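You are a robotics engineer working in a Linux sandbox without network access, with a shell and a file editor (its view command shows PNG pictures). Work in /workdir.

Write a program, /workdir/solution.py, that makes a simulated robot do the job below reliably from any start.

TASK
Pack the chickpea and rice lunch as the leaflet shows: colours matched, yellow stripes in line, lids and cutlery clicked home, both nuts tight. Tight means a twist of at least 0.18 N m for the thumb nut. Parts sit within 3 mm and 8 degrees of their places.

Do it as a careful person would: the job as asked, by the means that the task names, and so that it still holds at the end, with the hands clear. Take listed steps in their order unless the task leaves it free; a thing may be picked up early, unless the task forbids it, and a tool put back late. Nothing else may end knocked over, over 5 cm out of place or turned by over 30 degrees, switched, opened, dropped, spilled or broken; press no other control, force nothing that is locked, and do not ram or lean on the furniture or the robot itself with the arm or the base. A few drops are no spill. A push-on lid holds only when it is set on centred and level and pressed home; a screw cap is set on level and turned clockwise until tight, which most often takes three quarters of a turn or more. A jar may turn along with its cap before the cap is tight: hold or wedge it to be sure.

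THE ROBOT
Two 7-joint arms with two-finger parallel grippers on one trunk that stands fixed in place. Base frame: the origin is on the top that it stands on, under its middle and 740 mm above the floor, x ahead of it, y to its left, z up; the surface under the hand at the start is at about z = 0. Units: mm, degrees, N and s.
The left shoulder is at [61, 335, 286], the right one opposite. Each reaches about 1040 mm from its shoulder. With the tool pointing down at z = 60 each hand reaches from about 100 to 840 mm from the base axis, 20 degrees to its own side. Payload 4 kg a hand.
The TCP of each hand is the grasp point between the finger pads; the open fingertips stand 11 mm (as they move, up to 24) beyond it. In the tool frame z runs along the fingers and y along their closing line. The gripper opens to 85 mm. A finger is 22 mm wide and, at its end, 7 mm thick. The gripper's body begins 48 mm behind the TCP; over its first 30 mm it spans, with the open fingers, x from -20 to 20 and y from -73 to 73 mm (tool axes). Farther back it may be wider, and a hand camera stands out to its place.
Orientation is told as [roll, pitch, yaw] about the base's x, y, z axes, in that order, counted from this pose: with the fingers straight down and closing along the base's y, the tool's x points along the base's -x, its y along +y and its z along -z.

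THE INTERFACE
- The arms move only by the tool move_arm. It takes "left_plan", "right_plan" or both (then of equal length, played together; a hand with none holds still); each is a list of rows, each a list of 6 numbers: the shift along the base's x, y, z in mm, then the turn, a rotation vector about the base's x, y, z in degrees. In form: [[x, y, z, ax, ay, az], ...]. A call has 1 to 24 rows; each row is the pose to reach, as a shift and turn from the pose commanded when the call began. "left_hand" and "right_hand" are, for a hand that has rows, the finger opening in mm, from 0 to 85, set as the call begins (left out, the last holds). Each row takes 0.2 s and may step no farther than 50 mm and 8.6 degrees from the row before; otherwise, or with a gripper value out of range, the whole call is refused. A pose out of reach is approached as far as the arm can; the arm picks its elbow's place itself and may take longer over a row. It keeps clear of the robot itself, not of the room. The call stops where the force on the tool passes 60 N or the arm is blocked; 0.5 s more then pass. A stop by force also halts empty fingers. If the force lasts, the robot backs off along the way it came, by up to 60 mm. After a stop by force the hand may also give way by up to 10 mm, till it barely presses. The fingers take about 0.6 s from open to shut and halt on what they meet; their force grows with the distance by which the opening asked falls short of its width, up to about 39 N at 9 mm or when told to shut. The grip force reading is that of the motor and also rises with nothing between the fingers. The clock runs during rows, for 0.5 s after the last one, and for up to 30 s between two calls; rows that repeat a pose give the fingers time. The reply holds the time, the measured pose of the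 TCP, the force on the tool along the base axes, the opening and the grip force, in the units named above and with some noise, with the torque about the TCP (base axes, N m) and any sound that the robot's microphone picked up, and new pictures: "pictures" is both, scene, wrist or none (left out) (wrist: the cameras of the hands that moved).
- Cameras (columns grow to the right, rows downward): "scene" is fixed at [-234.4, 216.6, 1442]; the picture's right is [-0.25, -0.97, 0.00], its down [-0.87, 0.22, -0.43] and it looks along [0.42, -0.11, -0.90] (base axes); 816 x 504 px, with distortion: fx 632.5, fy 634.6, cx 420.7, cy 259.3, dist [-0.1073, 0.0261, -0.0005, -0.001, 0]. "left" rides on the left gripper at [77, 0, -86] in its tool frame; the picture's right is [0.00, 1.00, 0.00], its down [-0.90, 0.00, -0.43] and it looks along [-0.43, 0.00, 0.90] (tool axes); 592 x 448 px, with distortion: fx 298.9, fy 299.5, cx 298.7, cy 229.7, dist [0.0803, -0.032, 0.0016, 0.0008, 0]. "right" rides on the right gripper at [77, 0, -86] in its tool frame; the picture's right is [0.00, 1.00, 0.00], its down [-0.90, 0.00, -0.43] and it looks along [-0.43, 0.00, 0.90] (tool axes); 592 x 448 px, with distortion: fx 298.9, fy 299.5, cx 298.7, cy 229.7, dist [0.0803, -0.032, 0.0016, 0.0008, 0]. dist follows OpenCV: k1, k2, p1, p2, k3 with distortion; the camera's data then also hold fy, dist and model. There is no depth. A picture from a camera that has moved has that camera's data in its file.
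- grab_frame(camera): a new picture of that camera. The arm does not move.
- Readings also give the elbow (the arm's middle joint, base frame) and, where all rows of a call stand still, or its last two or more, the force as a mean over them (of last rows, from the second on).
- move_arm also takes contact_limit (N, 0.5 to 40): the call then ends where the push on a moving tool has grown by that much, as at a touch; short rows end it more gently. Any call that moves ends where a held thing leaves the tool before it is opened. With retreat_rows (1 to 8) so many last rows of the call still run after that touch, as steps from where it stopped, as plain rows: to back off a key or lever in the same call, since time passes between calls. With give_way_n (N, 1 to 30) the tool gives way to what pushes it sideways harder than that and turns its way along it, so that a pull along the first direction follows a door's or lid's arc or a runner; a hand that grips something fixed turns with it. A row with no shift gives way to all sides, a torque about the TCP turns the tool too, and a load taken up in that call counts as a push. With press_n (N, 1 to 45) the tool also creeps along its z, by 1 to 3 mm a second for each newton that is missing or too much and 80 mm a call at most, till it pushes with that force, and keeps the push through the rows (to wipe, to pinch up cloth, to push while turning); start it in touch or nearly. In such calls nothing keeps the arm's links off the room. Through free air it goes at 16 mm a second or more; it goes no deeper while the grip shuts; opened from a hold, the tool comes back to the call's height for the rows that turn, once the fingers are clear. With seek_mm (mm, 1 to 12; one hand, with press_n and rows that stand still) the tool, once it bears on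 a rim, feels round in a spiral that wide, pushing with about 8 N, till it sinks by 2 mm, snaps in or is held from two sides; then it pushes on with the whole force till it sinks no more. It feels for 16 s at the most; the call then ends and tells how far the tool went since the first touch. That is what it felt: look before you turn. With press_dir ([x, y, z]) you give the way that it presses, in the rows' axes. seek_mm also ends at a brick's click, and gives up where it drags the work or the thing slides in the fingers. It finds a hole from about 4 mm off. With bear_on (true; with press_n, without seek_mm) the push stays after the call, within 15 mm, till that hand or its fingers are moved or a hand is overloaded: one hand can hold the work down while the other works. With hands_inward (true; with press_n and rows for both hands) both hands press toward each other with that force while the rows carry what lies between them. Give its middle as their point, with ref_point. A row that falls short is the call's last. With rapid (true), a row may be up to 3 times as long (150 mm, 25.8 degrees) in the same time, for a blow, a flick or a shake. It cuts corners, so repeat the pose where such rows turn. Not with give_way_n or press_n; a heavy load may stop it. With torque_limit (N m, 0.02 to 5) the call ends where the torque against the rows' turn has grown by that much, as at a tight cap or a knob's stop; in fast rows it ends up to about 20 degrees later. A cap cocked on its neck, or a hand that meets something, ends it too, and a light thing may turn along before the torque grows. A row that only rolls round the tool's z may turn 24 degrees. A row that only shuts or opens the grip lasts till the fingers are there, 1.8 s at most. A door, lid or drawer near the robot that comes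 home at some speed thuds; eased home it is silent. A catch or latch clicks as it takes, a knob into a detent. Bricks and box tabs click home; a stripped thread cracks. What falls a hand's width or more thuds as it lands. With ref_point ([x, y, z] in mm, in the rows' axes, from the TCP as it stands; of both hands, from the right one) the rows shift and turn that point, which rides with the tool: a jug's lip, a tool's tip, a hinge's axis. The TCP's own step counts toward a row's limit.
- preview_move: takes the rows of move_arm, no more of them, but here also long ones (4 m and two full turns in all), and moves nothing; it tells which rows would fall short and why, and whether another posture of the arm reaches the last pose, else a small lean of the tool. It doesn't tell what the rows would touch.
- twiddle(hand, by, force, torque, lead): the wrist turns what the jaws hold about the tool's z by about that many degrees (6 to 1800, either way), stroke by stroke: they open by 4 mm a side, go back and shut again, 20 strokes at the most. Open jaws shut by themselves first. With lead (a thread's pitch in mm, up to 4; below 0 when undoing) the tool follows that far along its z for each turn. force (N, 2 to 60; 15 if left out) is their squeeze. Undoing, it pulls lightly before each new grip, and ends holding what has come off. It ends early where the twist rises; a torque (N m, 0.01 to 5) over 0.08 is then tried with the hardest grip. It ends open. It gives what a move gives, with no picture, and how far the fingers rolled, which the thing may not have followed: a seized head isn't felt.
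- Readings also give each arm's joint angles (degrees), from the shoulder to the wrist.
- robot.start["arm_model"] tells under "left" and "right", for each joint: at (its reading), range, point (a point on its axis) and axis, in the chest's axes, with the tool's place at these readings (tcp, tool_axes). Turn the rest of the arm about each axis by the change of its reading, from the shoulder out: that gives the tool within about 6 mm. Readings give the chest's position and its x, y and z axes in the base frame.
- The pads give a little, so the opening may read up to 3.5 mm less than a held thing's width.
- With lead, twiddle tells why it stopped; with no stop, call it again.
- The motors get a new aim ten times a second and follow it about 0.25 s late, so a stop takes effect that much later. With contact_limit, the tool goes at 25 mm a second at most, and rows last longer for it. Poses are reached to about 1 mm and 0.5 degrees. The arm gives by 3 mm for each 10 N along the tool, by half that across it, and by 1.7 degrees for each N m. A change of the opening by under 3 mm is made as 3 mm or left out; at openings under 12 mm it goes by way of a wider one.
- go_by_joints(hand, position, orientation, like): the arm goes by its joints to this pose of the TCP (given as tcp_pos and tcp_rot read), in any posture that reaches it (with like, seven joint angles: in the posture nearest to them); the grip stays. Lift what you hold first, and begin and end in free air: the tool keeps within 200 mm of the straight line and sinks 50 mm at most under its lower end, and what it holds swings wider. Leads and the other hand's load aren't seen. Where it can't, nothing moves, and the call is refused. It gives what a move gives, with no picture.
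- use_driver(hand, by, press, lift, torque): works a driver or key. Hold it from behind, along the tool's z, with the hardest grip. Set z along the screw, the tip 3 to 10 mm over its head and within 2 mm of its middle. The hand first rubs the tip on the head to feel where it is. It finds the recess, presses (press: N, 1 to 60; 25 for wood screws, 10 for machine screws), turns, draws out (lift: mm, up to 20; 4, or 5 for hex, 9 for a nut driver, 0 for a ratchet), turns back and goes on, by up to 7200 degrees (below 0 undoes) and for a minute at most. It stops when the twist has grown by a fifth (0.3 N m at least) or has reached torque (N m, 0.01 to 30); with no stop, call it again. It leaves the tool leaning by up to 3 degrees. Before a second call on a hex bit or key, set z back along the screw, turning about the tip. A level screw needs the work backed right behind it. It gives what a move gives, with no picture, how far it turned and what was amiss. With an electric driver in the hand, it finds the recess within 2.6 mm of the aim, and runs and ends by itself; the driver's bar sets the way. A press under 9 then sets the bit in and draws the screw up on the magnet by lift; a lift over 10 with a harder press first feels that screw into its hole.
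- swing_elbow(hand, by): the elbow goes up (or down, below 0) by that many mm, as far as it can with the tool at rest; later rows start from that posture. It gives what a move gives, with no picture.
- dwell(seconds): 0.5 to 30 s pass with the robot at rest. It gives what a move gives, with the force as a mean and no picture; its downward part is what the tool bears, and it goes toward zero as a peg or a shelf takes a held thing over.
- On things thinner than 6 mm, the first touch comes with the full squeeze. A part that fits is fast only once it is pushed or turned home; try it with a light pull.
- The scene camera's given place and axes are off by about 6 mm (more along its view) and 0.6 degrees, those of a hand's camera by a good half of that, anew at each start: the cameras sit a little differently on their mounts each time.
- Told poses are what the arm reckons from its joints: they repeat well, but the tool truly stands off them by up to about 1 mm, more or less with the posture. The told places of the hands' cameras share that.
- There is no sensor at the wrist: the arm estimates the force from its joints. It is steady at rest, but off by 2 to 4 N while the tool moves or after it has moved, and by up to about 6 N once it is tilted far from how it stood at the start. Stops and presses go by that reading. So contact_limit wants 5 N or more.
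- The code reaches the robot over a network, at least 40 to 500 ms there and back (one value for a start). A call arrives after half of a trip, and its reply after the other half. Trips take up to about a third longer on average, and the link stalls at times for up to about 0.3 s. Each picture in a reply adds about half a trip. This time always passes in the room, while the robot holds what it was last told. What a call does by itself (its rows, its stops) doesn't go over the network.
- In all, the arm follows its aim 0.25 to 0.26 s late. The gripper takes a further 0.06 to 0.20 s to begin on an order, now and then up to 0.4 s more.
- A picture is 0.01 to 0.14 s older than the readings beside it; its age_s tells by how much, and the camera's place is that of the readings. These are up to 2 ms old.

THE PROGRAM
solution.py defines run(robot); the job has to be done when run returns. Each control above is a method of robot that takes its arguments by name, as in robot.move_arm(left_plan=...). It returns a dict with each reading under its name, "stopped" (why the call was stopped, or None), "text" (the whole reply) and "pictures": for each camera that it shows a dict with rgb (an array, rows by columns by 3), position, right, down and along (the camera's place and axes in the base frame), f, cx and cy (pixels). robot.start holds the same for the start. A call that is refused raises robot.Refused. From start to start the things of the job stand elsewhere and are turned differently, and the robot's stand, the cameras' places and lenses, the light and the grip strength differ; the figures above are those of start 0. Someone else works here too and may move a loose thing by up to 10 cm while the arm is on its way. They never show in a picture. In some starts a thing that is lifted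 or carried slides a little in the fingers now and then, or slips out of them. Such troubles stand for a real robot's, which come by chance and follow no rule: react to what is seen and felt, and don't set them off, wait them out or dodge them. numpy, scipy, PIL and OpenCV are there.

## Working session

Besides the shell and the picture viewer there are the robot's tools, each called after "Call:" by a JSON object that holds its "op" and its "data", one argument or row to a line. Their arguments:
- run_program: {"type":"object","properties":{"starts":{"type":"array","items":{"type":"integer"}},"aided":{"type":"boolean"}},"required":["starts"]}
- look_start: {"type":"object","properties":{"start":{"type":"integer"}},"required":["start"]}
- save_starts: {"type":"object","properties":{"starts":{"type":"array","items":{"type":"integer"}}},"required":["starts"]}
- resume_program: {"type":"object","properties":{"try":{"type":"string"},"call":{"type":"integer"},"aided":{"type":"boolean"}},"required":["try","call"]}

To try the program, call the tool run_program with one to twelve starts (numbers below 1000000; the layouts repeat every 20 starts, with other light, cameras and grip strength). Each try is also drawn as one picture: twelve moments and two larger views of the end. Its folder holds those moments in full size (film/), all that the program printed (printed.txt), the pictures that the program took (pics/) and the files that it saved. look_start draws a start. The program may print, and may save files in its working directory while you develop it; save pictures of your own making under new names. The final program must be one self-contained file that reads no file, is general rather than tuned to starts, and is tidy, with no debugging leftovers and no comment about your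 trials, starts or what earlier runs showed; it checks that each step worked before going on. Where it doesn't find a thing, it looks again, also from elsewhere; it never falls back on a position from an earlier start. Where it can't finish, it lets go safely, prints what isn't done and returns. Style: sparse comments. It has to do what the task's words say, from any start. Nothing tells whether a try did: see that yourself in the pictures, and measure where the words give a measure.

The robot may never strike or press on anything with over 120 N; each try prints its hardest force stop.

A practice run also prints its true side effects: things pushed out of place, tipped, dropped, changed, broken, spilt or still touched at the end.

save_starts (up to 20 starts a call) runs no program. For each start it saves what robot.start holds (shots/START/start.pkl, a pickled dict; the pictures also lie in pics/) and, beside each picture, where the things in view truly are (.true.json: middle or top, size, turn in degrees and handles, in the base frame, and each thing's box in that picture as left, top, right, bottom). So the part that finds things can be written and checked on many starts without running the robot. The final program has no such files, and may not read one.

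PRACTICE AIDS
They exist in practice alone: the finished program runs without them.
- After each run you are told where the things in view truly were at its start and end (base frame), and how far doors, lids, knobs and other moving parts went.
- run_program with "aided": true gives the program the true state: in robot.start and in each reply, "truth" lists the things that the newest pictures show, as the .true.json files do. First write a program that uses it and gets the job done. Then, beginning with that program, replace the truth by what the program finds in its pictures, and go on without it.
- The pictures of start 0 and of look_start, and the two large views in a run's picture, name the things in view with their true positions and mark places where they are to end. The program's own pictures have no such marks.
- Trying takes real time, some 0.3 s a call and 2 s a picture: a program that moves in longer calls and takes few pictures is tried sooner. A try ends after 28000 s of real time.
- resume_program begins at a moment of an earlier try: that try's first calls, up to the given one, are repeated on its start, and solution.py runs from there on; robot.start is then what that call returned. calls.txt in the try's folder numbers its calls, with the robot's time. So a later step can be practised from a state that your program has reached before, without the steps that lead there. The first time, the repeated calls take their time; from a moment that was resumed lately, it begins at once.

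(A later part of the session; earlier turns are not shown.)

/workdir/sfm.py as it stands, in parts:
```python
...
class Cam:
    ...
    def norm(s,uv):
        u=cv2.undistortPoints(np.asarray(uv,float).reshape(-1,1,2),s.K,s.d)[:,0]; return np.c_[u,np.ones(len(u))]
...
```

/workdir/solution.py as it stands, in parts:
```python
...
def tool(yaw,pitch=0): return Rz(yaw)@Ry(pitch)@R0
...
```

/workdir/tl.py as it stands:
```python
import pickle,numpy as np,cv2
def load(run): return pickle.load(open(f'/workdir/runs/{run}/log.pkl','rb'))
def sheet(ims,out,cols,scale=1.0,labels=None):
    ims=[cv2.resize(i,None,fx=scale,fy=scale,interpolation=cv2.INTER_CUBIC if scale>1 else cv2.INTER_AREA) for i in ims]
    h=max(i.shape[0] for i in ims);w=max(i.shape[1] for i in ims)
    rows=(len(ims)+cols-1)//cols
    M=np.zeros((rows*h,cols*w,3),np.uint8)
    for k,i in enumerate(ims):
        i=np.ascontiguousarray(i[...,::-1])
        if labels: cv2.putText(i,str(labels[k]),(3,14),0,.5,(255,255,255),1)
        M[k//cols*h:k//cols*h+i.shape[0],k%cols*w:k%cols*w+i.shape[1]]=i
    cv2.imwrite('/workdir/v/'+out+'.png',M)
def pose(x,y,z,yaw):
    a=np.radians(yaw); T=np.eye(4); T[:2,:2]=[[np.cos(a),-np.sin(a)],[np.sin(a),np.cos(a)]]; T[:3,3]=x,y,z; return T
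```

```bash
cd /workdir; mkdir -p src
cat > src/geo.py <<'E'
# ---------------------------------------------------------------- geometry

def shift(x=0.0, y=0.0, z=0.0):
    T = np.eye(4)
    T[:3, 3] = x, y, z
    return T


def twist(move=(0, 0, 0), degrees=(0, 0, 0)):
    T = shift(*move)
    T[:3, :3] = cv2.Rodrigues(np.radians(np.asarray(degrees, float)))[0]
    return T


def turn(x=0.0, y=0.0, z=0.0):
    return twist(degrees=(x, y, z))


def inv(T):
    out = np.eye(4)
    out[:3, :3] = T[:3, :3].T
    out[:3, 3] = -T[:3, :3].T @ T[:3, 3]
    return out


def apply(T, points):
    return np.asarray(points, float) @ T[:3, :3].T + T[:3, 3]


def rotvec(T):
    return Rotation.from_matrix(T[:3, :3]).as_rotvec(degrees=True)


def wrap(degrees, period=360.0):
    return (degrees + period / 2) % period - period / 2


def yaw_of(T):
    """Heading of a frame, read from its y axis."""
    return np.degrees(np.arctan2(-T[0, 1], T[1, 1]))


def tilt_of(T):
    return np.degrees(np.arccos(np.clip(T[2, 2], -1, 1)))


def distance(A, B):
    return np.linalg.norm(A[:3, 3] - B[:3, 3])


def angle(A, B):
    return np.linalg.norm(rotvec(A @ inv(B)))


def levelled(T, z=None):
    return shift(T[0, 3], T[1, 3], T[2, 3] if z is None else z) @ turn(z=yaw_of(T))


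def rounded(length, width, radius):
    corners = []
    for k, (sx, sy) in enumerate(((1, 1), (-1, 1), (-1, -1), (1, -1))):
        a = np.radians(np.linspace(90 * k, 90 * k + 90, 13))
        corners.append(np.c_[sx * (length / 2 - radius) + radius * np.cos(a),
                             sy * (width / 2 - radius) + radius * np.sin(a)])
    return np.vstack(corners)


def oval(length, width=None):
    a = np.radians(np.arange(0, 360, 6))
    return np.c_[length / 2 * np.cos(a), (width or length) / 2 * np.sin(a)]


FACETS = np.c_[np.cos(np.radians(np.arange(0, 360, 15))), np.sin(np.radians(np.arange(0, 360, 15)))]


class Solid:
    """A convex outline drawn out along z; with a wall it is an open cup. Without a colour it shows no edges."""

    def __init__(self, outline, low, high, colour=None, at=None, wall=0.0, floor=0.0, hole=False):
        self.outline = np.asarray(outline, float)
        self.low, self.high, self.colour = low, high, colour
        self.wall, self.floor, self.hole = wall, floor, hole
        self.at = np.eye(4) if at is None else at
        self.reach = (self.outline @ FACETS.T).max(0)
        self.middle = apply(self.at, np.r_[self.outline.mean(0), (low + high) / 2])
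        self.radius = np.hypot(np.linalg.norm(self.outline - self.outline.mean(0), axis=1).max(), (high - low) / 2)
        sides = np.roll(self.outline, -1, 0) - self.outline
        length = np.linalg.norm(sides, axis=1)
        ends = np.cumsum(length)
        count = int(np.clip(ends[-1] / 3, 12, 120))
        along = (np.arange(count) + 0.5) * ends[-1] / count
        k = np.searchsorted(ends, along)
        self.tangents = sides[k] / length[k, None]
        self.points = self.outline[k] + self.tangents * (along - ends[k] + length[k])[:, None]
        self.normals = np.c_[self.tangents[:, 1], -self.tangents[:, 0]]

    def clearance(self, pose, points):
        """Distance of the points from the solid, negative inside."""
        p = apply(inv(pose @ self.at), points)
        side = (p[:, :2] @ FACETS.T - self.reach).max(1)
        rise = np.maximum(p[:, 2] - self.high, self.low - p[:, 2])
        outer = np.hypot(np.maximum(side, 0), np.maximum(rise, 0)) + np.minimum(np.maximum(side, rise), 0)
        if self.wall:
            outer = np.maximum(outer, np.minimum(-side - self.wall, p[:, 2] - self.low - self.floor))
        return outer

    def hides(self, pose, points, eye, grow=0.0):
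        """Which of the points the solid hides from the eye."""
        back = inv(pose @ self.at)
        p = apply(back, points)
        d = apply(back, eye) - p
        rate = d[:, :2] @ FACETS.T
        rate[np.abs(rate) < 1e-9] = 1e-9
        room = self.reach - p[:, :2] @ FACETS.T
        dz = np.where(np.abs(d[:, 2]) < 1e-9, 1e-9, d[:, 2])
        t0, t1 = (self.low - grow - p[:, 2]) / dz, (self.high + grow - p[:, 2]) / dz
        first = np.maximum(np.minimum(t0, t1), 0.6 / np.linalg.norm(d, axis=1))
        last = np.minimum(np.maximum(t0, t1), 1)

        def span(offset):
            t = (room + offset) / rate
            return (np.maximum(first, np.where(rate < 0, t, -1).max(1)),
                    np.minimum(last, np.where(rate > 0, t, 2).min(1)))

        a, b = span(grow)
        if not self.wall:
            return b > a
        c, e = span(-self.wall - grow)
        return (b > a) & ((c > a + 1e-6) | (e < b - 1e-6))

    def skin(self, step=8.0):
        rim = self.points[::max(1, int(step / 3))]
        levels = np.linspace(self.low, self.high, int(np.ceil((self.high - self.low) / step)) + 1)
        return apply(self.at, np.vstack([np.c_[rim, np.full(len(rim), z)] for z in levels]))

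    def edges(self, eye):
        """Edge points that face the eye, with their tangents, outward directions and kinds."""
        eye = apply(inv(self.at), eye)
        sight = eye[:2] - self.points
        lean = (sight * self.normals).sum(1) / np.hypot(np.linalg.norm(sight, axis=1), eye[2] - self.high)
        pixel = np.linalg.norm(eye) / 300
        depth = lean * (self.high - self.low) / pixel
        found = []

        def add(keep, z, kind, inset=0.0, sign=1):
            zero = np.zeros(keep.sum())
            found.append((np.c_[(self.points - inset * self.normals)[keep], zero + z],
                          np.c_[self.tangents[keep], zero], sign * np.c_[self.normals[keep], zero], zero + kind))

        if self.hole:
            add(np.ones(len(lean), bool), self.high, CREASE, sign=-1)
        else:
            add(lean <= 0, self.high, OUTLINE)
            add(depth > 3, self.high, CREASE)
            add(lean > 0, self.low, FOOT)
            if self.wall > 2 * pixel:
                add(lean < -0.05, self.high, CREASE, self.wall, -1)
            if self.wall:
                add(lean > 0, self.high, LIP, self.wall, -1)
            ray = self.outline - eye[:2]
            aim = ray.mean(0)
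            if self.high - self.low > 8 and np.linalg.norm(aim) > 1 and (eye[:2] @ FACETS.T > self.reach + 2).any():
                bearing = np.arctan2(aim[0] * ray[:, 1] - aim[1] * ray[:, 0], ray @ aim)
                z = np.arange(self.low + 2.5, self.high - 2, 3.0)
                for k, sign in ((bearing.argmax(), 1), (bearing.argmin(), -1)):
                    out = sign * np.array([-ray[k, 1], ray[k, 0], 0]) / np.linalg.norm(ray[k])
                    found.append((np.c_[np.tile(self.outline[k], (len(z), 1)), z], np.tile([0, 0, 1.0], (len(z), 1)),
                                  np.tile(out, (len(z), 1)), np.full(len(z), OUTLINE)))
        points, tangents, outward, kinds = (np.concatenate(f) for f in zip(*found))
        R = self.at[:3, :3]
        return apply(self.at, points), tangents @ R.T, outward @ R.T, kinds.astype(int)


OUTLINE, FOOT, CREASE, LIP = range(4)


def block(x0, x1, y0, y1, z0, z1, colour=None, radius=0.3):
    return Solid(rounded(x1 - x0, y1 - y0, radius), z0, z1, colour, shift((x0 + x1) / 2, (y0 + y1) / 2))


def fingertip(gap):
    """How far the fingertips stand beyond the TCP."""
    return np.sqrt(57.5 ** 2 - (gap / 2 - 5.7) ** 2) - 33


@lru_cache(None)
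def gripper(gap):
    """The hand's solids in the tool frame; the pads come first."""
    tip, half = fingertip(gap), gap / 2

    def side(profile, width):
        upright = np.array([[0, 0, 1, 0], [1, 0, 0, 0], [0, 1, 0, 0], [0, 0, 0, 1.0]])
        return [Solid(profile, -width / 2, width / 2, at=flip @ upright) for flip in (np.eye(4), turn(z=180))]

    return (side([(half, tip - 38), (half + 8, tip - 38), (half + 7, tip), (half, tip)], 22)
            + side([(half + 5, tip - 50), (half + 14, tip - 50), (half + 12, tip - 22), (half + 7, tip - 10),
                    (half + 5, tip - 10)], 16)
            + side([(half + 2, tip - 52), (half + 28, tip - 58), (half + 31, tip - 50), (half + 13, tip - 32),
                    (half + 2, tip - 38)], 28)
            + side([(8, -84), (68, -92), (half + 31, tip - 52), (half + 2, tip - 42)], 40)
            + [block(-22, 22, -40, 40, -90, -62), Solid(oval(78), -150, -76), Solid(oval(94), -330, -145),
               block(35, 106, -26, 26, -128, -66)])
E
cat > src/parts.py <<'E'
# ---------------------------------------------------------------- the parts (origin: middle of the underside)

MAT = 6.0
ROD = 106.0
DEEP, SHALLOW, FLOOR, EAR = 58.0, 44.0, 3.0, 8.0
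FRAMES = {'white': -43.0, 'red': 43.0}
RINGS = {'orange': (46.0, 26.0), 'blue': (-46.0, 26.0), 'yellow': (46.0, -26.0), 'green': (-46.0, -26.0)}
CLIPS = {'black': 36.0, 'white': -36.0}


def shapes(kind, colour):
    body = rounded(186, 116, 7)
    ends = [shift(-ROD), shift(ROD)]
    stripe = Solid(rounded(24, 30, 0.3), 0, 0.2, 'yellow', shift(0, -58.2, 22) @ turn(x=90))
    ears = [Solid(oval(22), 0, EAR, 'teal', at) for at in ends] + [Solid(oval(8), 0, EAR, 'teal', at, hole=True) for at in ends]
    if kind == 'deep':
        return ([Solid(body, 0, DEEP, 'teal', wall=3, floor=FLOOR)]
                + [Solid(rounded(61, 107, 1), FLOOR, FLOOR + 4, c, shift(x), wall=3.5) for c, x in FRAMES.items()]
                + [Solid(rounded(24, 24, 6), 0, EAR, 'teal', at) for at in ends]
                + [Solid(oval(6), EAR, 112, None, at) for at in ends]
                + [Solid(oval(6), 112, 128, 'white', at) for at in ends])
    if kind == 'shallow':
        return ([Solid(body, 0, SHALLOW, 'teal', wall=3, floor=FLOOR)] + ears
                + [Solid(oval(46), FLOOR, FLOOR + 4, c, shift(*at), wall=3) for c, at in RINGS.items()])
    if kind == 'cover':
        return ([Solid(body, 0, 4, 'teal')] + ears
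                + [block(-45, 45, -7, 7, 28, 36, 'teal', 2), block(-43, -33, -6, 6, 4, 28), block(33, 43, -6, 6, 4, 28)]
                + [block(-12, 12, -58, -49, 4, 4.3, 'yellow')]
                + [block(x - 5, x + 5, y + dy - 1.5, y + dy + 1.5, 4, 12, c)
                   for c, y in CLIPS.items() for x in (-56, 8) for dy in (-9, 9)])
    if kind == 'tub':
        return [Solid(rounded(52, 98, 4), 0, 46, colour, wall=2, floor=38)]
    if kind == 'lid':
        return [Solid(rounded(57, 103, 1), 0, 12, colour)]
    if kind == 'pot':
        return [Solid(oval(38), 0, 30, colour, wall=1.5, floor=25)]
    if kind == 'cap':
        return [Solid(oval(44), 0, 12, colour)]
    if kind == 'nut':
        return [Solid(oval(25), 0, 12, colour), Solid(oval(6), 0, 12, colour, hole=True)]
    if kind == 'spoon':
        return [block(-65, 26, -7, 7, 0, 11, colour, 2), Solid(oval(40, 29), 6, 10, colour, shift(45))]
    return [block(-65, 22, -7, 7, 0, 11, colour, 2),
            Solid([(20, -6), (34, -12), (65, -12), (65, 12), (34, 12), (20, 6)], 3, 7, colour)]


class Part:
    def __init__(self, kind, colour):
        self.kind, self.colour = kind, colour
        self.name = kind if colour == 'teal' or kind in ('nut', 'fork', 'spoon') else f'{colour} {kind}'
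        self.solids = shapes(kind, colour)
        self.pose = None
E
cat > src/vis.py <<'E'
# ---------------------------------------------------------------- pictures

CAMERA = shift(76.8, 0, -86.3) @ np.array([[0, -0.9026, -0.4305, 0], [1, 0, 0, 0], [0, -0.4305, 0.9026, 0], [0, 0, 0, 1]])
HUES = {'red': (-38, 22, 0.30), 'orange': (28, 69, 0.33), 'yellow': (71, 112, 0.36), 'green': (122, 172, 0.33),
        'teal': (176, 218, 0.30), 'blue': (222, 268, 0.40)}


def ramp(value, start, end):
    return np.clip((value - start) / (end - start), 0, 1)


def tones(rgb):
    """Red over green, green over blue and brightness, as logarithms."""
    log = np.log(np.asarray(rgb, np.float32) + 6)
    return np.stack([log[..., 0] - log[..., 1], log[..., 1] - log[..., 2], log.mean(-1)], -1)


def likeness(tone, colour):
    """How much tones, taken relative to the mat's, look like the colour."""
    a, b, light = tone[..., 0], tone[..., 1], tone[..., 2]
    if colour in HUES:
        start, end, strength = HUES[colour]
        off = np.abs(wrap(np.degrees(np.arctan2(b, a)) - (start + end) / 2))
        return ramp(off - (end - start) / 2, 5, -5) * ramp(np.hypot(a, b), strength - 0.1, strength + 0.1)
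    grey = ramp(np.hypot(a + 0.1, b + 0.16), 0.34, 0.2)
    if colour == 'white':
        return grey * ramp(light - 1.2 * np.clip(b, -0.2, 0), 0.2, 0.5)
    return grey * ramp(light + 1.5 * np.clip(b, -0.2, 0), -0.4, -0.7)


class View:
    """A picture of a hand's camera. The mount is the hand's own array, so calibration reaches earlier views."""

    def __init__(self, picture, tcp, gap, mount, mat):
        self.rgb = np.asarray(picture['rgb'], np.float32)
        self.focal = np.array([picture['f'], picture.get('fy', picture['f'])])
        self.centre = np.array([picture['cx'], picture['cy']])
        self.dist = np.asarray(picture.get('dist', np.zeros(5)), float)
        axes = np.stack([picture['right'], picture['down'], picture['along']], 1)
        self.tool = shift(*tcp)
        self.tool[:3, :3] = Rotation.from_matrix(axes @ CAMERA[:3, :3].T).as_matrix()
        self.gap, self.mount = int(round(gap)), mount
        self.mat = self.mat_tone(mat)

    def mat_tone(self, usual):
        tone = tones(cv2.resize(self.rgb[:int(0.58 * len(self.rgb))], None, fx=0.2, fy=0.2,
                                interpolation=cv2.INTER_AREA)).reshape(-1, 3)
        found = np.array(usual, float)
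        for width in (0.07, 0.05, 0.04):
            near = np.hypot(*(tone[:, :2] - found[:2]).T) < width
            if near.mean() < 0.08:
                return np.array(usual, float)
            found = np.r_[np.median(tone[near, :2], 0), np.percentile(tone[near, 2], 60)]
        return found

    @property
    def pose(self):
        return self.tool @ CAMERA @ twist(self.mount[:3], self.mount[3:])

    def pixels(self, q):
        """Pixels of points given in the camera's frame."""
        depth = np.maximum(q[..., 2], 1.0)
        x, y = np.clip(q[..., 0] / depth, -1.5, 1.5), np.clip(q[..., 1] / depth, -1.5, 1.5)
        k1, k2, p1, p2, k3 = self.dist
        r = x * x + y * y
        gain = 1 + r * (k1 + r * (k2 + r * k3))
        return np.stack([x * gain + 2 * p1 * x * y + p2 * (r + 2 * x * x),
                         y * gain + 2 * p2 * x * y + p1 * (r + 2 * y * y)], -1) * self.focal + self.centre

    def project(self, points):
        return self.pixels(apply(inv(self.pose), points))

    def within(self, uv, border=3):
        size = np.array(self.rgb.shape[1::-1])
        return ((uv > border) & (uv < size - 1 - border)).all(-1)

    def sample(self, uv, image=None):
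        uv = np.asarray(uv, np.float32)
        flat = uv.reshape(-1, uv.shape[-2], 2)
        image = self.rgb if image is None else image
        out = cv2.remap(image, flat[..., 0], flat[..., 1], cv2.INTER_LINEAR, borderMode=cv2.BORDER_REPLICATE)
        return out.reshape(uv.shape[:-1] + image.shape[2:])

    def hidden(self, points, obstacles, grow=1.0):
        """Which points the hand or the obstacles, pairs of a solid and its pose, hide."""
        eye = self.pose[:3, 3]
        rays = points - eye
        length = np.linalg.norm(rays, axis=1)
        out = np.zeros(len(points), bool)
        for solid, pose, margin in ([(s, self.tool, grow) for s in gripper(self.gap)[:9]]
                                    + [(s, p, 0.3) for s, p in obstacles if not s.hole]):
            to = apply(pose, solid.middle) - eye
            along = np.clip(rays @ to / length, 0, length)
            near = ~out & (to @ to - 2 * along * (rays @ to) / length + along ** 2 < (solid.radius + margin + 1) ** 2)
            if near.any():
                out[near] = solid.hides(pose, points[near], eye, margin)
        return out


class Sighting:
    """The edges of a part that one view should show, and the edges that its picture does show near them."""

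    def __init__(self, view, part, pose, obstacles=(), grow=1.0):
        self.view = view
        eye = apply(inv(pose), view.pose[:3, 3])
        found = []
        for solid in part.solids:
            if solid.colour:
                points, tangents, outward, kinds = solid.edges(eye)
                world = apply(pose, points)
                keep = view.within(view.project(world))
                if keep.any():
                    others = [(s, pose) for s in part.solids if s is not solid and not (solid.hole and s.colour)]
                    keep[keep] = ~view.hidden(world[keep], others + list(obstacles), grow)
                found.append([f[keep] for f in (points, tangents, outward, kinds, np.full(len(keep), solid.colour, 'U6'))])
        self.points, self.tangents, self.outward, self.kinds, self.colours = (np.concatenate(f) for f in zip(*found))
        self.expected = len(self.points)

    def search(self, placed, reach):
        """Lists the likely edges across each model edge; placed takes the part into the camera's frame."""
        view = self.view
        self.start = view.pixels(apply(placed, self.points))
        along = view.pixels(apply(placed, self.points + 0.1 * self.tangents)) - self.start
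        along /= np.linalg.norm(along, axis=1, keepdims=True) + 1e-12
        out = view.pixels(apply(placed, self.points + 0.1 * self.outward)) - self.start
        self.normals = np.c_[along[:, 1], -along[:, 0]]
        self.normals *= np.where((self.normals * out).sum(1) < 0, -1, 1)[:, None]
        steps = np.arange(-reach - 2, reach + 2.1, 0.5)
        line = self.start[:, None] + steps[None, :, None] * self.normals[:, None]
        colour = sum(view.sample(line + k * along[:, None]) for k in (-1.2, 0, 1.2)) / 3
        tone = tones(colour) - view.mat
        like = np.zeros(tone.shape[:2])
        for name in set(self.colours):
            like[self.colours == name] = likeness(tone[self.colours == name], name)
        linear = (colour / 255) ** GAMMA
        slope = (linear[:, 5:-3] - linear[:, 3:-5]) + 0.5 * (linear[:, 6:-2] - linear[:, 2:-6])
        scale = np.maximum(linear[:, 6:-2], linear[:, 2:-6]).mean(-1) + 0.02
        rate = np.linalg.norm(slope, axis=-1)
        inside = np.maximum(like[:, :-8], like[:, 2:-6])
        outside = like[:, 8:]
        darker = ramp(-slope.sum(-1) / (rate + 1e-9), 0, 1)
        kinds = self.kinds[:, None]
        match = np.where(kinds == CREASE, inside * darker,
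                         inside * np.where(kinds == LIP, np.maximum(darker, 1 - outside), 1 - 0.6 * outside))
        contrast = rate / scale
        merit = contrast ** 2 / (contrast ** 2 + 0.2 ** 2) * (0.08 + 0.92 * match)
        peak = (rate[:, 1:-1] >= rate[:, :-2]) & (rate[:, 1:-1] > rate[:, 2:])
        merit = merit[:, 1:-1] * peak * (0.4 + 0.6 * rate[:, 1:-1] / (rate.max(1, keepdims=True) + 1e-9))
        best = np.argsort(-merit, 1)[:, :4]
        a, b, c = (np.take_along_axis(rate, best + k, 1) for k in range(3))
        self.offsets = steps[5:-5][best] + 0.5 * np.clip(0.5 * (a - c) / np.minimum(a - 2 * b + c, -1e-9), -0.5, 0.5)
        self.merits = np.take_along_axis(merit, best, 1)

    def travel(self, placed):
        return ((self.view.pixels(apply(placed, self.points)) - self.start) * self.normals).sum(1)

    def pull(self, travel, blur):
        """For each edge point, how far the picture's edge lies from it and how much that counts."""
        miss = self.offsets - travel[:, None]
        weight = self.merits * np.exp(-0.5 * (miss / blur) ** 2)
        total = weight.sum(1)
        return (weight * miss).sum(1) / (total + 1e-9), total / (total + 0.25) * np.where(self.kinds == FOOT, 0.5, 1)

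    def support(self, placed):
        miss = self.offsets - self.travel(placed)[:, None]
        return (np.minimum(self.merits / 0.5, 1) * np.exp(-0.5 * miss ** 2)).max(1)


GAMMA = 1.5


def align(look, place, spread, stages):
    """Fits parameters, whose prior is 0 +- spread, so that model edges meet the pictures' edges.

    look(x) gives the sightings, place(x) for each of them the part's pose in the camera's frame.
    Returns the parameters, the mean support of the edge points and their number."""
    x, spread = np.zeros(len(spread)), np.asarray(spread, float)
    for blur in stages:
        sightings = look(x)
        used = [k for k, s in enumerate(sightings) if s.expected]
        if not used:
            return x, 0.0, 0
        placed = place(x)
        for k in used:
            sightings[k].search(placed[k], np.ceil(2.2 * blur + 1))

        def travels(at):
            poses = place(at)
            return [sightings[k].travel(poses[k]) for k in used]

        origin, base = x.copy(), travels(x)
        slopes = np.stack([np.concatenate(travels(x + 0.01 * e)) - np.concatenate(base) for e in np.eye(len(x))], 1) / 0.01
        cuts = np.cumsum([len(b) for b in base])[:-1]
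        for _ in range(8):
            now = np.split(np.concatenate(base) + slopes @ (x - origin), cuts)
            miss, weight = (np.concatenate(v) for v in zip(*(sightings[k].pull(t, blur) for k, t in zip(used, now))))
            weight = weight / max(blur, 1.2) ** 2
            x = x + np.linalg.solve(slopes.T * weight @ slopes + np.diag(spread ** -2), slopes.T @ (weight * miss) - x / spread ** 2)
    placed = place(x)
    support = np.concatenate([sightings[k].support(placed[k]) for k in used])
    return x, support.mean(), len(support)
E
cat > build.py <<'E'
import sys,os
ORDER=['head','geo','parts','vis','find','arm','job']
def source(extra=()):
    return '\n\n'.join(open(f'/workdir/src/{n}.py').read() for n in list(ORDER)+list(extra) if os.path.exists(f'/workdir/src/{n}.py'))
if __name__=='__main__':
    open('/workdir/solution.py','w').write(source(sys.argv[1:]))
E
cat > src/head.py <<'E'
"""Packs the chickpea and rice lunch box in the order of its leaflet."""
from functools import lru_cache

import cv2
import numpy as np
from scipy.spatial.transform import Rotation
E
cat > lib.py <<'E'
import build,os
for _n in build.ORDER:
    _f=f'/workdir/src/{_n}.py'
    if os.path.exists(_f): exec(compile(open(_f).read(),_f,'exec'))
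from tl import load,sheet
import pickle,time
np.set_printoptions(precision=2,suppress=True,linewidth=170)
def oldviews(L):
    M={'left':np.zeros(6),'right':np.zeros(6)}; out=[]
    for t,c,r in L:
        if t=='truth': continue
        p=r['pictures'][c]; A=np.stack([p['right'],p['down'],p['along']],1)@CAMERA[:3,:3].T
        v=View(p,p['position']-A@CAMERA[:3,3],85,M[c],(.18,.32,4.8)); v.tag=t; v.side=c; out.append(v)
    return out,M
def draw(view,items,S=3,box=None,pad=25,hand=False):
    im=cv2.resize(view.rgb.astype(np.uint8),None,fx=S,fy=S,interpolation=cv2.INTER_CUBIC); U=[]
    for part,pose,obs in items:
        s=Sighting(view,part,pose,obs)
        if not s.expected: continue
        pl=inv(view.pose)@pose; s.search(pl,3); sup=s.support(pl); U.append(s.start)
        for u,k in zip(s.start,sup): cv2.circle(im,tuple(np.round(((u+.5)*S-.5)*8).astype(int)),10,(255*(1-k),255*k,255*(1-k)),-1,cv2.LINE_AA,3)
    if hand:
        for s in gripper(view.gap)[:9]:
            u=view.project(apply(view.tool,s.skin(3))); cv2.polylines(im,[cv2.convexHull(np.round((u+.5)*S).astype(np.int32))],True,(0,255,255),1)
    if box is None and U and not hand:
        U=np.vstack(U); lo=np.maximum(U.min(0)-pad,0); hi=U.max(0)+pad; box=[*lo,*hi]
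    if box is not None:
        b=(np.array(box)*S).astype(int); im=im[b[1]:b[3],b[0]:b[2]]
    return im
def fitsize(im,w,h):
    s=min(w/im.shape[1],h/im.shape[0]); return cv2.resize(im,None,fx=s,fy=s,interpolation=cv2.INTER_AREA if s<1 else cv2.INTER_CUBIC)
E
cat > t1.py <<'E'
from lib import *
V,M=oldviews(load('003_start0')); m0=pickle.load(open('mount0.pkl','rb'))
for h in M: M[h][:]=m0[h]
def fit(part,pose,views,spread=(5,5,1,1,1,3)):
    P=lambda x: pose@twist(x[:3],x[3:])
    t=time.time(); x,s,n=align(lambda x:[Sighting(v,part,P(x)) for v in views],lambda x:[inv(v.pose)@P(x) for v in views],spread,(5,2.5,1.2,.8))
    print(part.name,x,round(s,2),n,round(time.time()-t,2)); return P(x)
ims=[]
for kind,col,pose,idx in [('deep','teal',(473,60,-90),range(1,10)),('shallow','teal',(535,394,-166),range(10,18)),('cover','teal',(475,-240,-90),range(30,36)),('tub','red',(536,249,96),(18,19)),('tub','white',(333,495,-30),(20,21,22)),('lid','white',(202,119,46),(27,28,29)),('pot','blue',(369,-338,0),range(36,40)),('cap','green',(276,-160,0),range(40,43)),('spoon','white',(210,-7,165),range(43,47)),('fork','black',(369,250,85),range(23,27)),('nut','black',(500,-87,0),(7,8,30))]:
    p=Part(kind,col); T=fit(p,shift(pose[0],pose[1],6)@turn(z=pose[2]),[V[i] for i in idx])
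    ims.append(fitsize(draw(V[idx[1]],[(p,T,())]),600,450))
V[50].gap=44
ims.append(fitsize(draw(V[50],[],hand=True),600,450))
sheet(ims,'a',3)
E
python3 t1.py
```

```text
deep [0.09 0.38 3.28 0.1  0.09 0.03] 0.63 6552 0.39
shallow [-0.7   0.1   0.48 -0.13  0.13 -0.5 ] 0.62 5195 0.37
cover [-0.59  1.51  0.62 -0.38 -0.   -0.03] 0.59 2321 0.35
red tub [-0.   -0.68  0.74  0.21 -0.12 -0.26] 0.66 474 0.03
white tub [ 0.36  0.43  0.36 -0.1   0.03  0.01] 0.5 746 0.05
white lid [ 0.39 -0.11 -0.35 -0.02 -0.54 -0.2 ] 0.88 401 0.04
blue pot [ 1.59  0.72 -0.61  0.24  0.06 -1.65] 0.54 439 0.04
green cap [ 1.15  0.67 -1.24 -0.05 -3.2  -0.15] 0.6 202 0.03
spoon [-0.77 -0.87 -0.08  0.25 -0.63 -0.71] 0.49 480 0.05
fork [-1.33  2.15 -0.3  -0.25  1.24  2.69] 0.12 480 0.05
nut [-1.99  2.06  3.57  0.69 -0.33  0.24] 0.7 149 0.03
```

View /workdir/v/a.png

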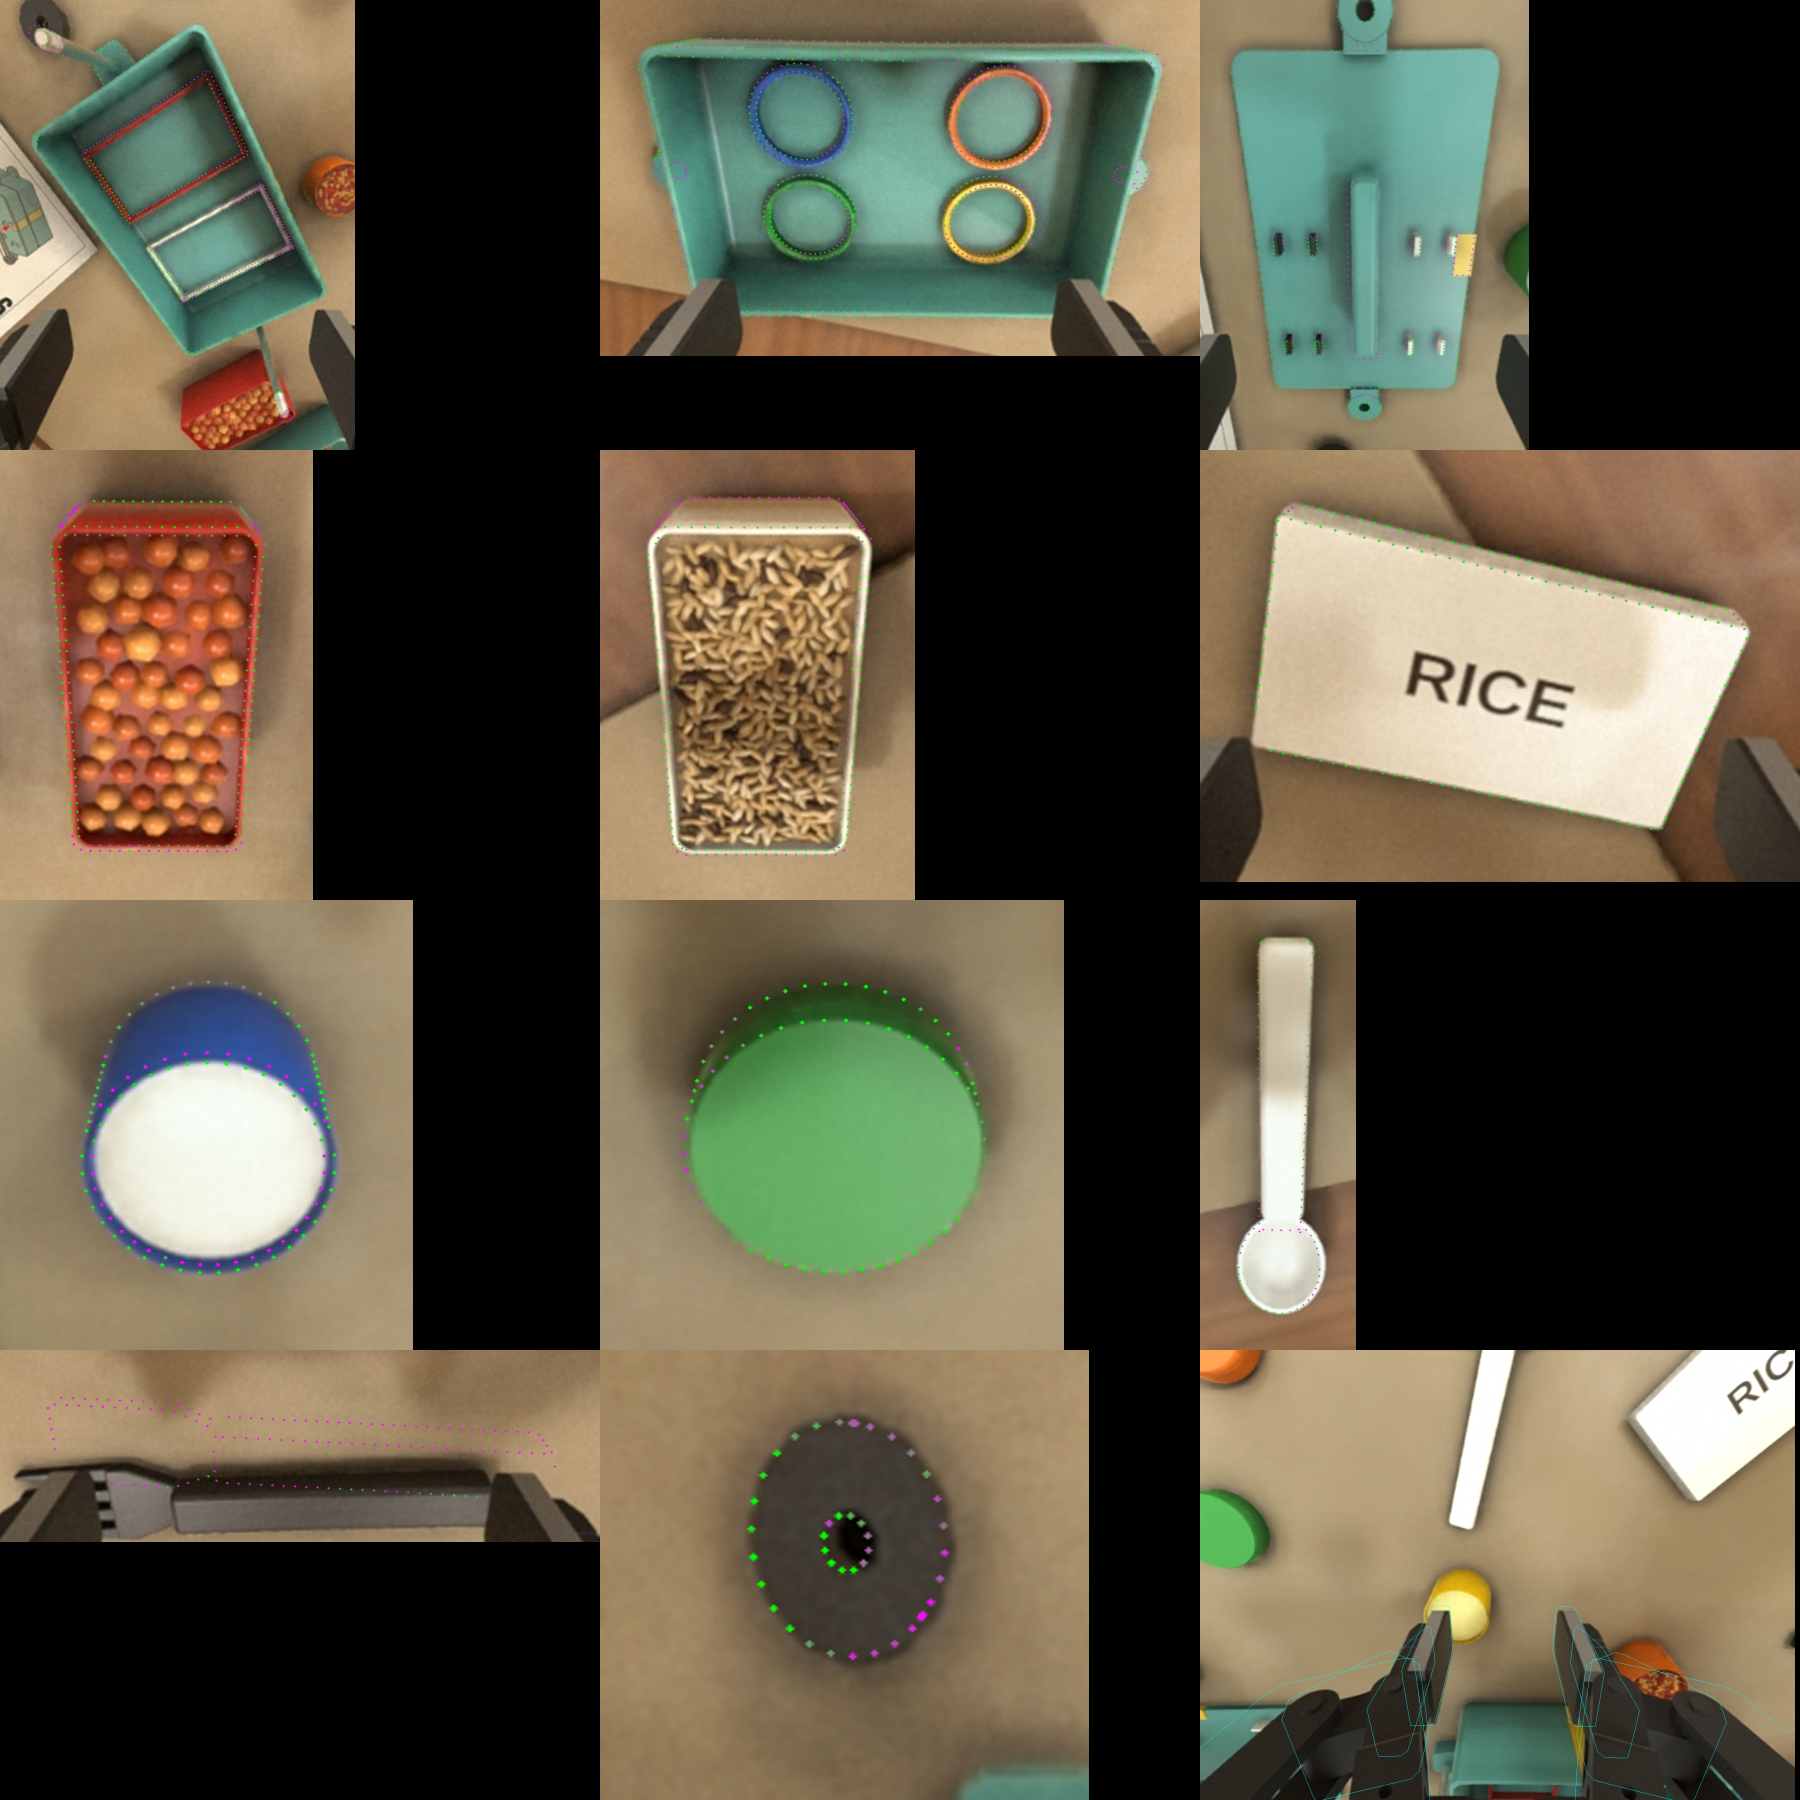

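```bash
cd /workdir; cat > shape.py <<'E'
from lib import *
def refine(groups,mounts,free_mount=True,stages=(3,2,1.2,1,.8),fixed=()):
    """groups: list of [part,pose,views,spread]; shape params shared by (kind,solid)"""
    keys={}; sp=[]
    def add(k,s):
        if k not in keys: keys[k]=len(sp); sp.append(s)
        return keys[k]
    for g,(part,pose,views,spread) in enumerate(groups):
        for i in range(6): add((g,i),spread[i])
        for v in views:
            for i in range(6): add(('m',id(v.mount),i),(3 if i<3 else .4) if free_mount else 1e-3)
            for i in range(6): add(('v',id(v),i),.25 if i<3 else .04)
        for j,s in enumerate(part.solids):
            for n in ('x','y','a','b','hi','lo','wall','foot'):
                add((part.kind,j,n),1e-3 if (j==0 and n in('x','y','lo')) or (part.kind,j,n) in fixed or not s.colour else 2)
    sp=np.array(sp); x=np.zeros(len(sp))
    for blur in stages:
        S=[]
        for g,(part,pose,views,spread) in enumerate(groups):
            for v in views:
                gi=[keys[g,i] for i in range(6)]; mi=[keys['m',id(v.mount),i] for i in range(6)]; vi=[keys['v',id(v),i] for i in range(6)]
                def pl(z,pose=pose,v=v): return inv(twist(z[12:15],z[15:])+0)@inv(v.pose@twist(z[6:9],z[9:12]))@pose@twist(z[:3],z[3:6])
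                idx=gi+mi+vi; z=x[idx]; T=pose@twist(z[:3],z[3:6])
                for j,so in enumerate(part.solids):
                    if not so.colour: continue
                    one=Part(part.kind,part.colour); one.solids=[so]
                    s=Sighting(v,one,T,[(o,T) for o in part.solids if o is not so and not (so.hole and o.colour and o.high<=so.high)],2)
                    if not s.expected: continue
                    q=apply(inv(so.at),s.points); top=abs(q[:,2]-so.high)<1e-6; low=abs(q[:,2]-so.low)<1e-6
                    dn=(q[:,:2]@FACETS.T-so.reach).max(1)< -so.wall*.6 if so.wall else np.zeros(len(q),bool)
                    n=s.outward*np.where(dn|so.hole,-1,1)[:,None]; Z=np.zeros(len(q)); O=Z+1
                    B=[np.c_[O,Z,Z],np.c_[Z,O,Z],np.c_[n[:,0],Z,Z],np.c_[Z,n[:,1],Z],np.c_[Z,Z,top],np.c_[Z,Z,low],-n*dn[:,None],-n*low[:,None]]
                    si=[keys[part.kind,j,k] for k in ('x','y','a','b','hi','lo','wall','foot')]
                    s.points=s.points+sum(b*x[k] for b,k in zip(B,si)); s.search(pl(z),np.ceil(2.2*blur+1))
                    J=[s.travel(pl(z+.01*e))/.01 for e in np.eye(18)]; P0=s.points
                    for b in B: s.points=P0+.01*b; J.append(s.travel(pl(z))/.01)
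                    s.points=P0; S.append((s,np.array(idx+si),np.stack(J,1),(part.kind,j)))
        x0=x.copy()
        for it in range(10):
            H=np.diag(sp**-2.); b=-x/sp**2; sup={}
            for s,idx,J,k in S:
                m,w=s.pull(J@(x-x0)[idx],blur); sup.setdefault(k,[]).append(w); w=w/max(blur,1)**2
                H[np.ix_(idx,idx)]+=J.T*w@J; b[idx]+=J.T@(w*m)
            x=x+np.linalg.solve(H,b)
    sd=np.sqrt(np.diag(np.linalg.inv(H))); done=set()
    for g,(part,pose,views,spread) in enumerate(groups):
        z=x[[keys[g,i] for i in range(6)]]; groups[g][1]=pose@twist(z[:3],z[3:6])
        for j,so in enumerate(part.solids):
            if (part.kind,j) in done or (part.kind,j) not in sup: continue
            done.add((part.kind,j)); ext=so.outline.max(0)-so.outline.min(0)
            base=dict(x=so.middle[0],y=so.middle[1],a=ext[0],b=ext[1],hi=so.high,lo=so.low,wall=so.wall,foot=0)
            print(part.kind,j,so.colour,'w%.2f'%np.concatenate(sup[part.kind,j]).mean(),' '.join(f"{k}={base[k]+x[keys[part.kind,j,k]]*(2 if k in 'ab' else 1):.1f}"+('?' if sd[keys[part.kind,j,k]]>.4 else '') for k in base if sd[keys[part.kind,j,k]]<1.5 and sd[keys[part.kind,j,k]]>.002))
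    for m in mounts:
        if ('m',id(m),0) in keys: m+=x[[keys['m',id(m),i] for i in range(6)]]
    return x,keys
def fit(part,pose,views,spread=(5,5,1,1,1,3),stages=(5,2.5,1.2,.8),say=False):
    P=lambda x: pose@twist(x[:3],x[3:])
    x,s,n=align(lambda x:[Sighting(v,part,P(x)) for v in views],lambda x:[inv(v.pose)@P(x) for v in views],spread,stages)
    if say: print(part.name,x,round(s,2),n)
    return P(x)
E
cat > t1.py <<'E'
from shape import *
V,M=oldviews(load('003_start0')); m0=pickle.load(open('mount0.pkl','rb'))
for h in M: M[h][:]=m0[h]
G=[]
for kind,col,pose,idx in [('deep','teal',(473,60,-90),range(1,10)),('shallow','teal',(535,394,-166),range(10,18)),('cover','teal',(475,-240,-90),range(30,36)),('tub','red',(536,249,96),(18,19,14,17)),('tub','white',(333,495,-30),(20,21,22)),('lid','white',(202,119,46),(27,28,29)),('pot','blue',(369,-338,0),range(36,40)),('pot','orange',(375,99,0),range(1,10)),('pot','green',(380,-239,0),range(30,36)),('cap','green',(276,-160,0),range(40,43)),('spoon','white',(210,-7,165),range(43,47)),('fork','black',(357,241,94),range(23,27)),('nut','black',(498,-85,0),(7,8,30,31,32,34,35))]:
    p=Part(kind,col); vs=[V[i] for i in idx]; T=fit(p,shift(pose[0],pose[1],6)@turn(z=pose[2]),vs,(5,5,.01,.01,.01,5),(10,5,2.5,1.2))
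    G.append([p,T,vs,(3,3,.01,.01,.01,1)])
refine(G,M.values()); print(M)
for g in G: print(g[0].name,g[1][:3,3],round(yaw_of(g[1]),1),end='; ')
pickle.dump(M,open('mount0b.pkl','wb'))
E
python3 t1.py
```

```text
deep 0 teal w0.67 a=186.1 b=115.9 hi=61.3 wall=2.3 foot=1.0
deep 1 white w0.53 x=-42.2 y=0.2 a=61.0 b=106.5 hi=10.1 lo=10.7? wall=3.4 foot=0.4
deep 2 red w0.63 x=41.9 y=0.3 a=60.8 b=105.7 hi=10.5 lo=4.0? wall=3.3 foot=0.5
deep 3 teal w0.60 x=-105.6 y=0.1 a=25.6? b=24.5 hi=10.1? foot=1.2?
deep 4 teal w0.61 x=105.5 y=0.2 a=25.3 b=24.9 hi=10.4? foot=0.7?
deep 7 white w0.49 x=-106.5 y=0.1 a=4.1 b=5.0 hi=127.9 lo=113.9? foot=-0.4
deep 8 white w0.50 x=107.0 y=0.2 a=4.3 b=4.9 hi=127.3 lo=113.3? foot=-0.0
shallow 0 teal w0.66 a=186.5 b=116.1 hi=43.3 wall=2.3 foot=1.2
shallow 1 teal w0.64 x=-107.0 y=-0.1 a=21.3 b=21.5 hi=9.3? foot=1.5?
shallow 2 teal w0.63 x=106.7 y=-0.2 a=21.0 b=21.2 hi=9.0? foot=1.1?
shallow 3 teal w0.79 x=-106.7 y=-0.1 a=7.6 b=7.7 hi=8.7?
shallow 4 teal w0.79 x=106.6 y=-0.2 a=7.5 b=7.6 hi=8.7?
shallow 5 orange w0.63 x=45.1 y=26.0 a=46.0 b=45.8 hi=9.1 lo=2.1? wall=3.2 foot=1.1
shallow 6 blue w0.62 x=-45.1 y=25.9 a=46.2 b=45.8 hi=8.9 lo=9.2? wall=2.9 foot=0.6
shallow 7 yellow w0.67 x=45.2 y=-26.1 a=46.3 b=46.1 hi=9.0 lo=1.7? wall=3.3 foot=1.5
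shallow 8 green w0.61 x=-45.2 y=-26.2 a=46.4 b=45.6 hi=8.7 lo=2.7? wall=2.8 foot=0.8
cover 0 teal w0.66 a=185.3 b=115.1 hi=4.1 foot=-0.2
cover 1 teal w0.50 x=-104.1 y=-0.1 a=26.3 b=21.5 hi=6.7 lo=0.8? foot=-0.1
cover 2 teal w0.51 x=104.2 y=-0.2 a=26.4 b=21.2 hi=6.6 lo=-0.3? foot=0.2
cover 3 teal w0.79 x=-106.1 y=0.0 a=7.5 b=7.4 hi=7.0
cover 4 teal w0.79 x=106.0 y=-0.1 a=7.5 b=7.4 hi=7.1
cover 5 teal w0.47 x=0.1 y=0.7 a=88.5 b=10.6 hi=33.6 lo=23.6? foot=-0.9
cover 8 yellow w0.50 x=-0.0 y=-53.7 a=24.1 b=9.6 hi=4.7? lo=4.9? foot=-0.1
cover 9 black w0.37 x=-55.1 y=27.2 a=10.0 b=2.6 hi=11.8? lo=4.2? foot=-0.2?
cover 10 black w0.44 x=-55.1 y=44.6 a=9.9 b=4.1 hi=12.1? lo=7.5? foot=3.4?
cover 11 black w0.45 x=7.9 y=27.2 a=9.9 b=2.6 hi=12.0? lo=4.2? foot=-0.1?
cover 12 black w0.39 x=7.9 y=44.5 a=9.8 b=4.1 hi=12.2? lo=5.8? foot=3.8?
cover 13 white w0.55 x=-55.1 y=-45.2 a=10.2 b=2.6 hi=12.2 lo=3.2? foot=1.0?
cover 14 white w0.57 x=-55.1 y=-26.9 a=10.1 b=2.8 hi=12.6 lo=8.0? foot=0.6
cover 15 white w0.54 x=7.9 y=-45.2 a=10.4 b=2.4 hi=12.2 lo=3.5? foot=1.0?
cover 16 white w0.59 x=7.9 y=-27.0 a=10.3 b=3.4 hi=11.6 lo=8.7? foot=0.8
tub 0 red w0.58 a=52.0 b=98.1 hi=45.4 wall=1.2 foot=0.4
lid 0 white w0.67 a=57.6 b=103.9 hi=11.0 foot=0.0
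pot 0 blue w0.52 a=37.3 b=37.3 hi=28.9 wall=0.6 foot=-0.2
cap 0 green w0.64 a=42.3 b=42.2 hi=10.7 foot=-0.9
spoon 0 white w0.62 a=87.8 b=13.7 hi=8.9 foot=0.3
spoon 1 white w0.66 x=44.4 y=0.0 a=45.2 b=31.2 hi=9.1 lo=8.7? foot=0.1
fork 0 black w0.43 a=87.5? b=12.7 hi=10.0 foot=-0.1
fork 1 black w0.28 x=38.2? y=0.2 a=41.2? b=22.6 hi=4.6? lo=1.6? foot=-0.9
nut 0 black w0.57 a=26.1 b=26.9 hi=14.8 foot=-0.4
nut 1 black w0.76 x=-0.2 y=0.0 a=6.4 b=6.3 hi=15.1
{'left': array([ 1.71,  3.54, -2.84, -0.04, -0.09, -0.16]), 'right': array([-0.87,  1.38,  3.92, -0.22, -0.19, -0.01])}
deep [473.27  59.93   6.04] -90.0; shallow [535.53 394.07   6.03] -166.5; cover [ 476.4  -239.49    6.01] -90.0; red tub [536.53 248.25   6.  ] 95.7; white tub [333.57 495.24   6.  ] -29.9; white lid [202.27 119.15   6.  ] 45.9; blue pot [ 370.69 -337.36    6.  ] -2.8; orange pot [375.02  99.12   6.  ] -1.6; green pot [ 381.35 -238.46    6.  ] -1.3; green cap [ 277.48 -159.34    6.  ] -2.5; spoon [212.59  -6.85   6.  ] 164.6; fork [350.96 246.93   6.  ] 92.4; nut [498.03 -85.26   6.  ] 0.9; 
```

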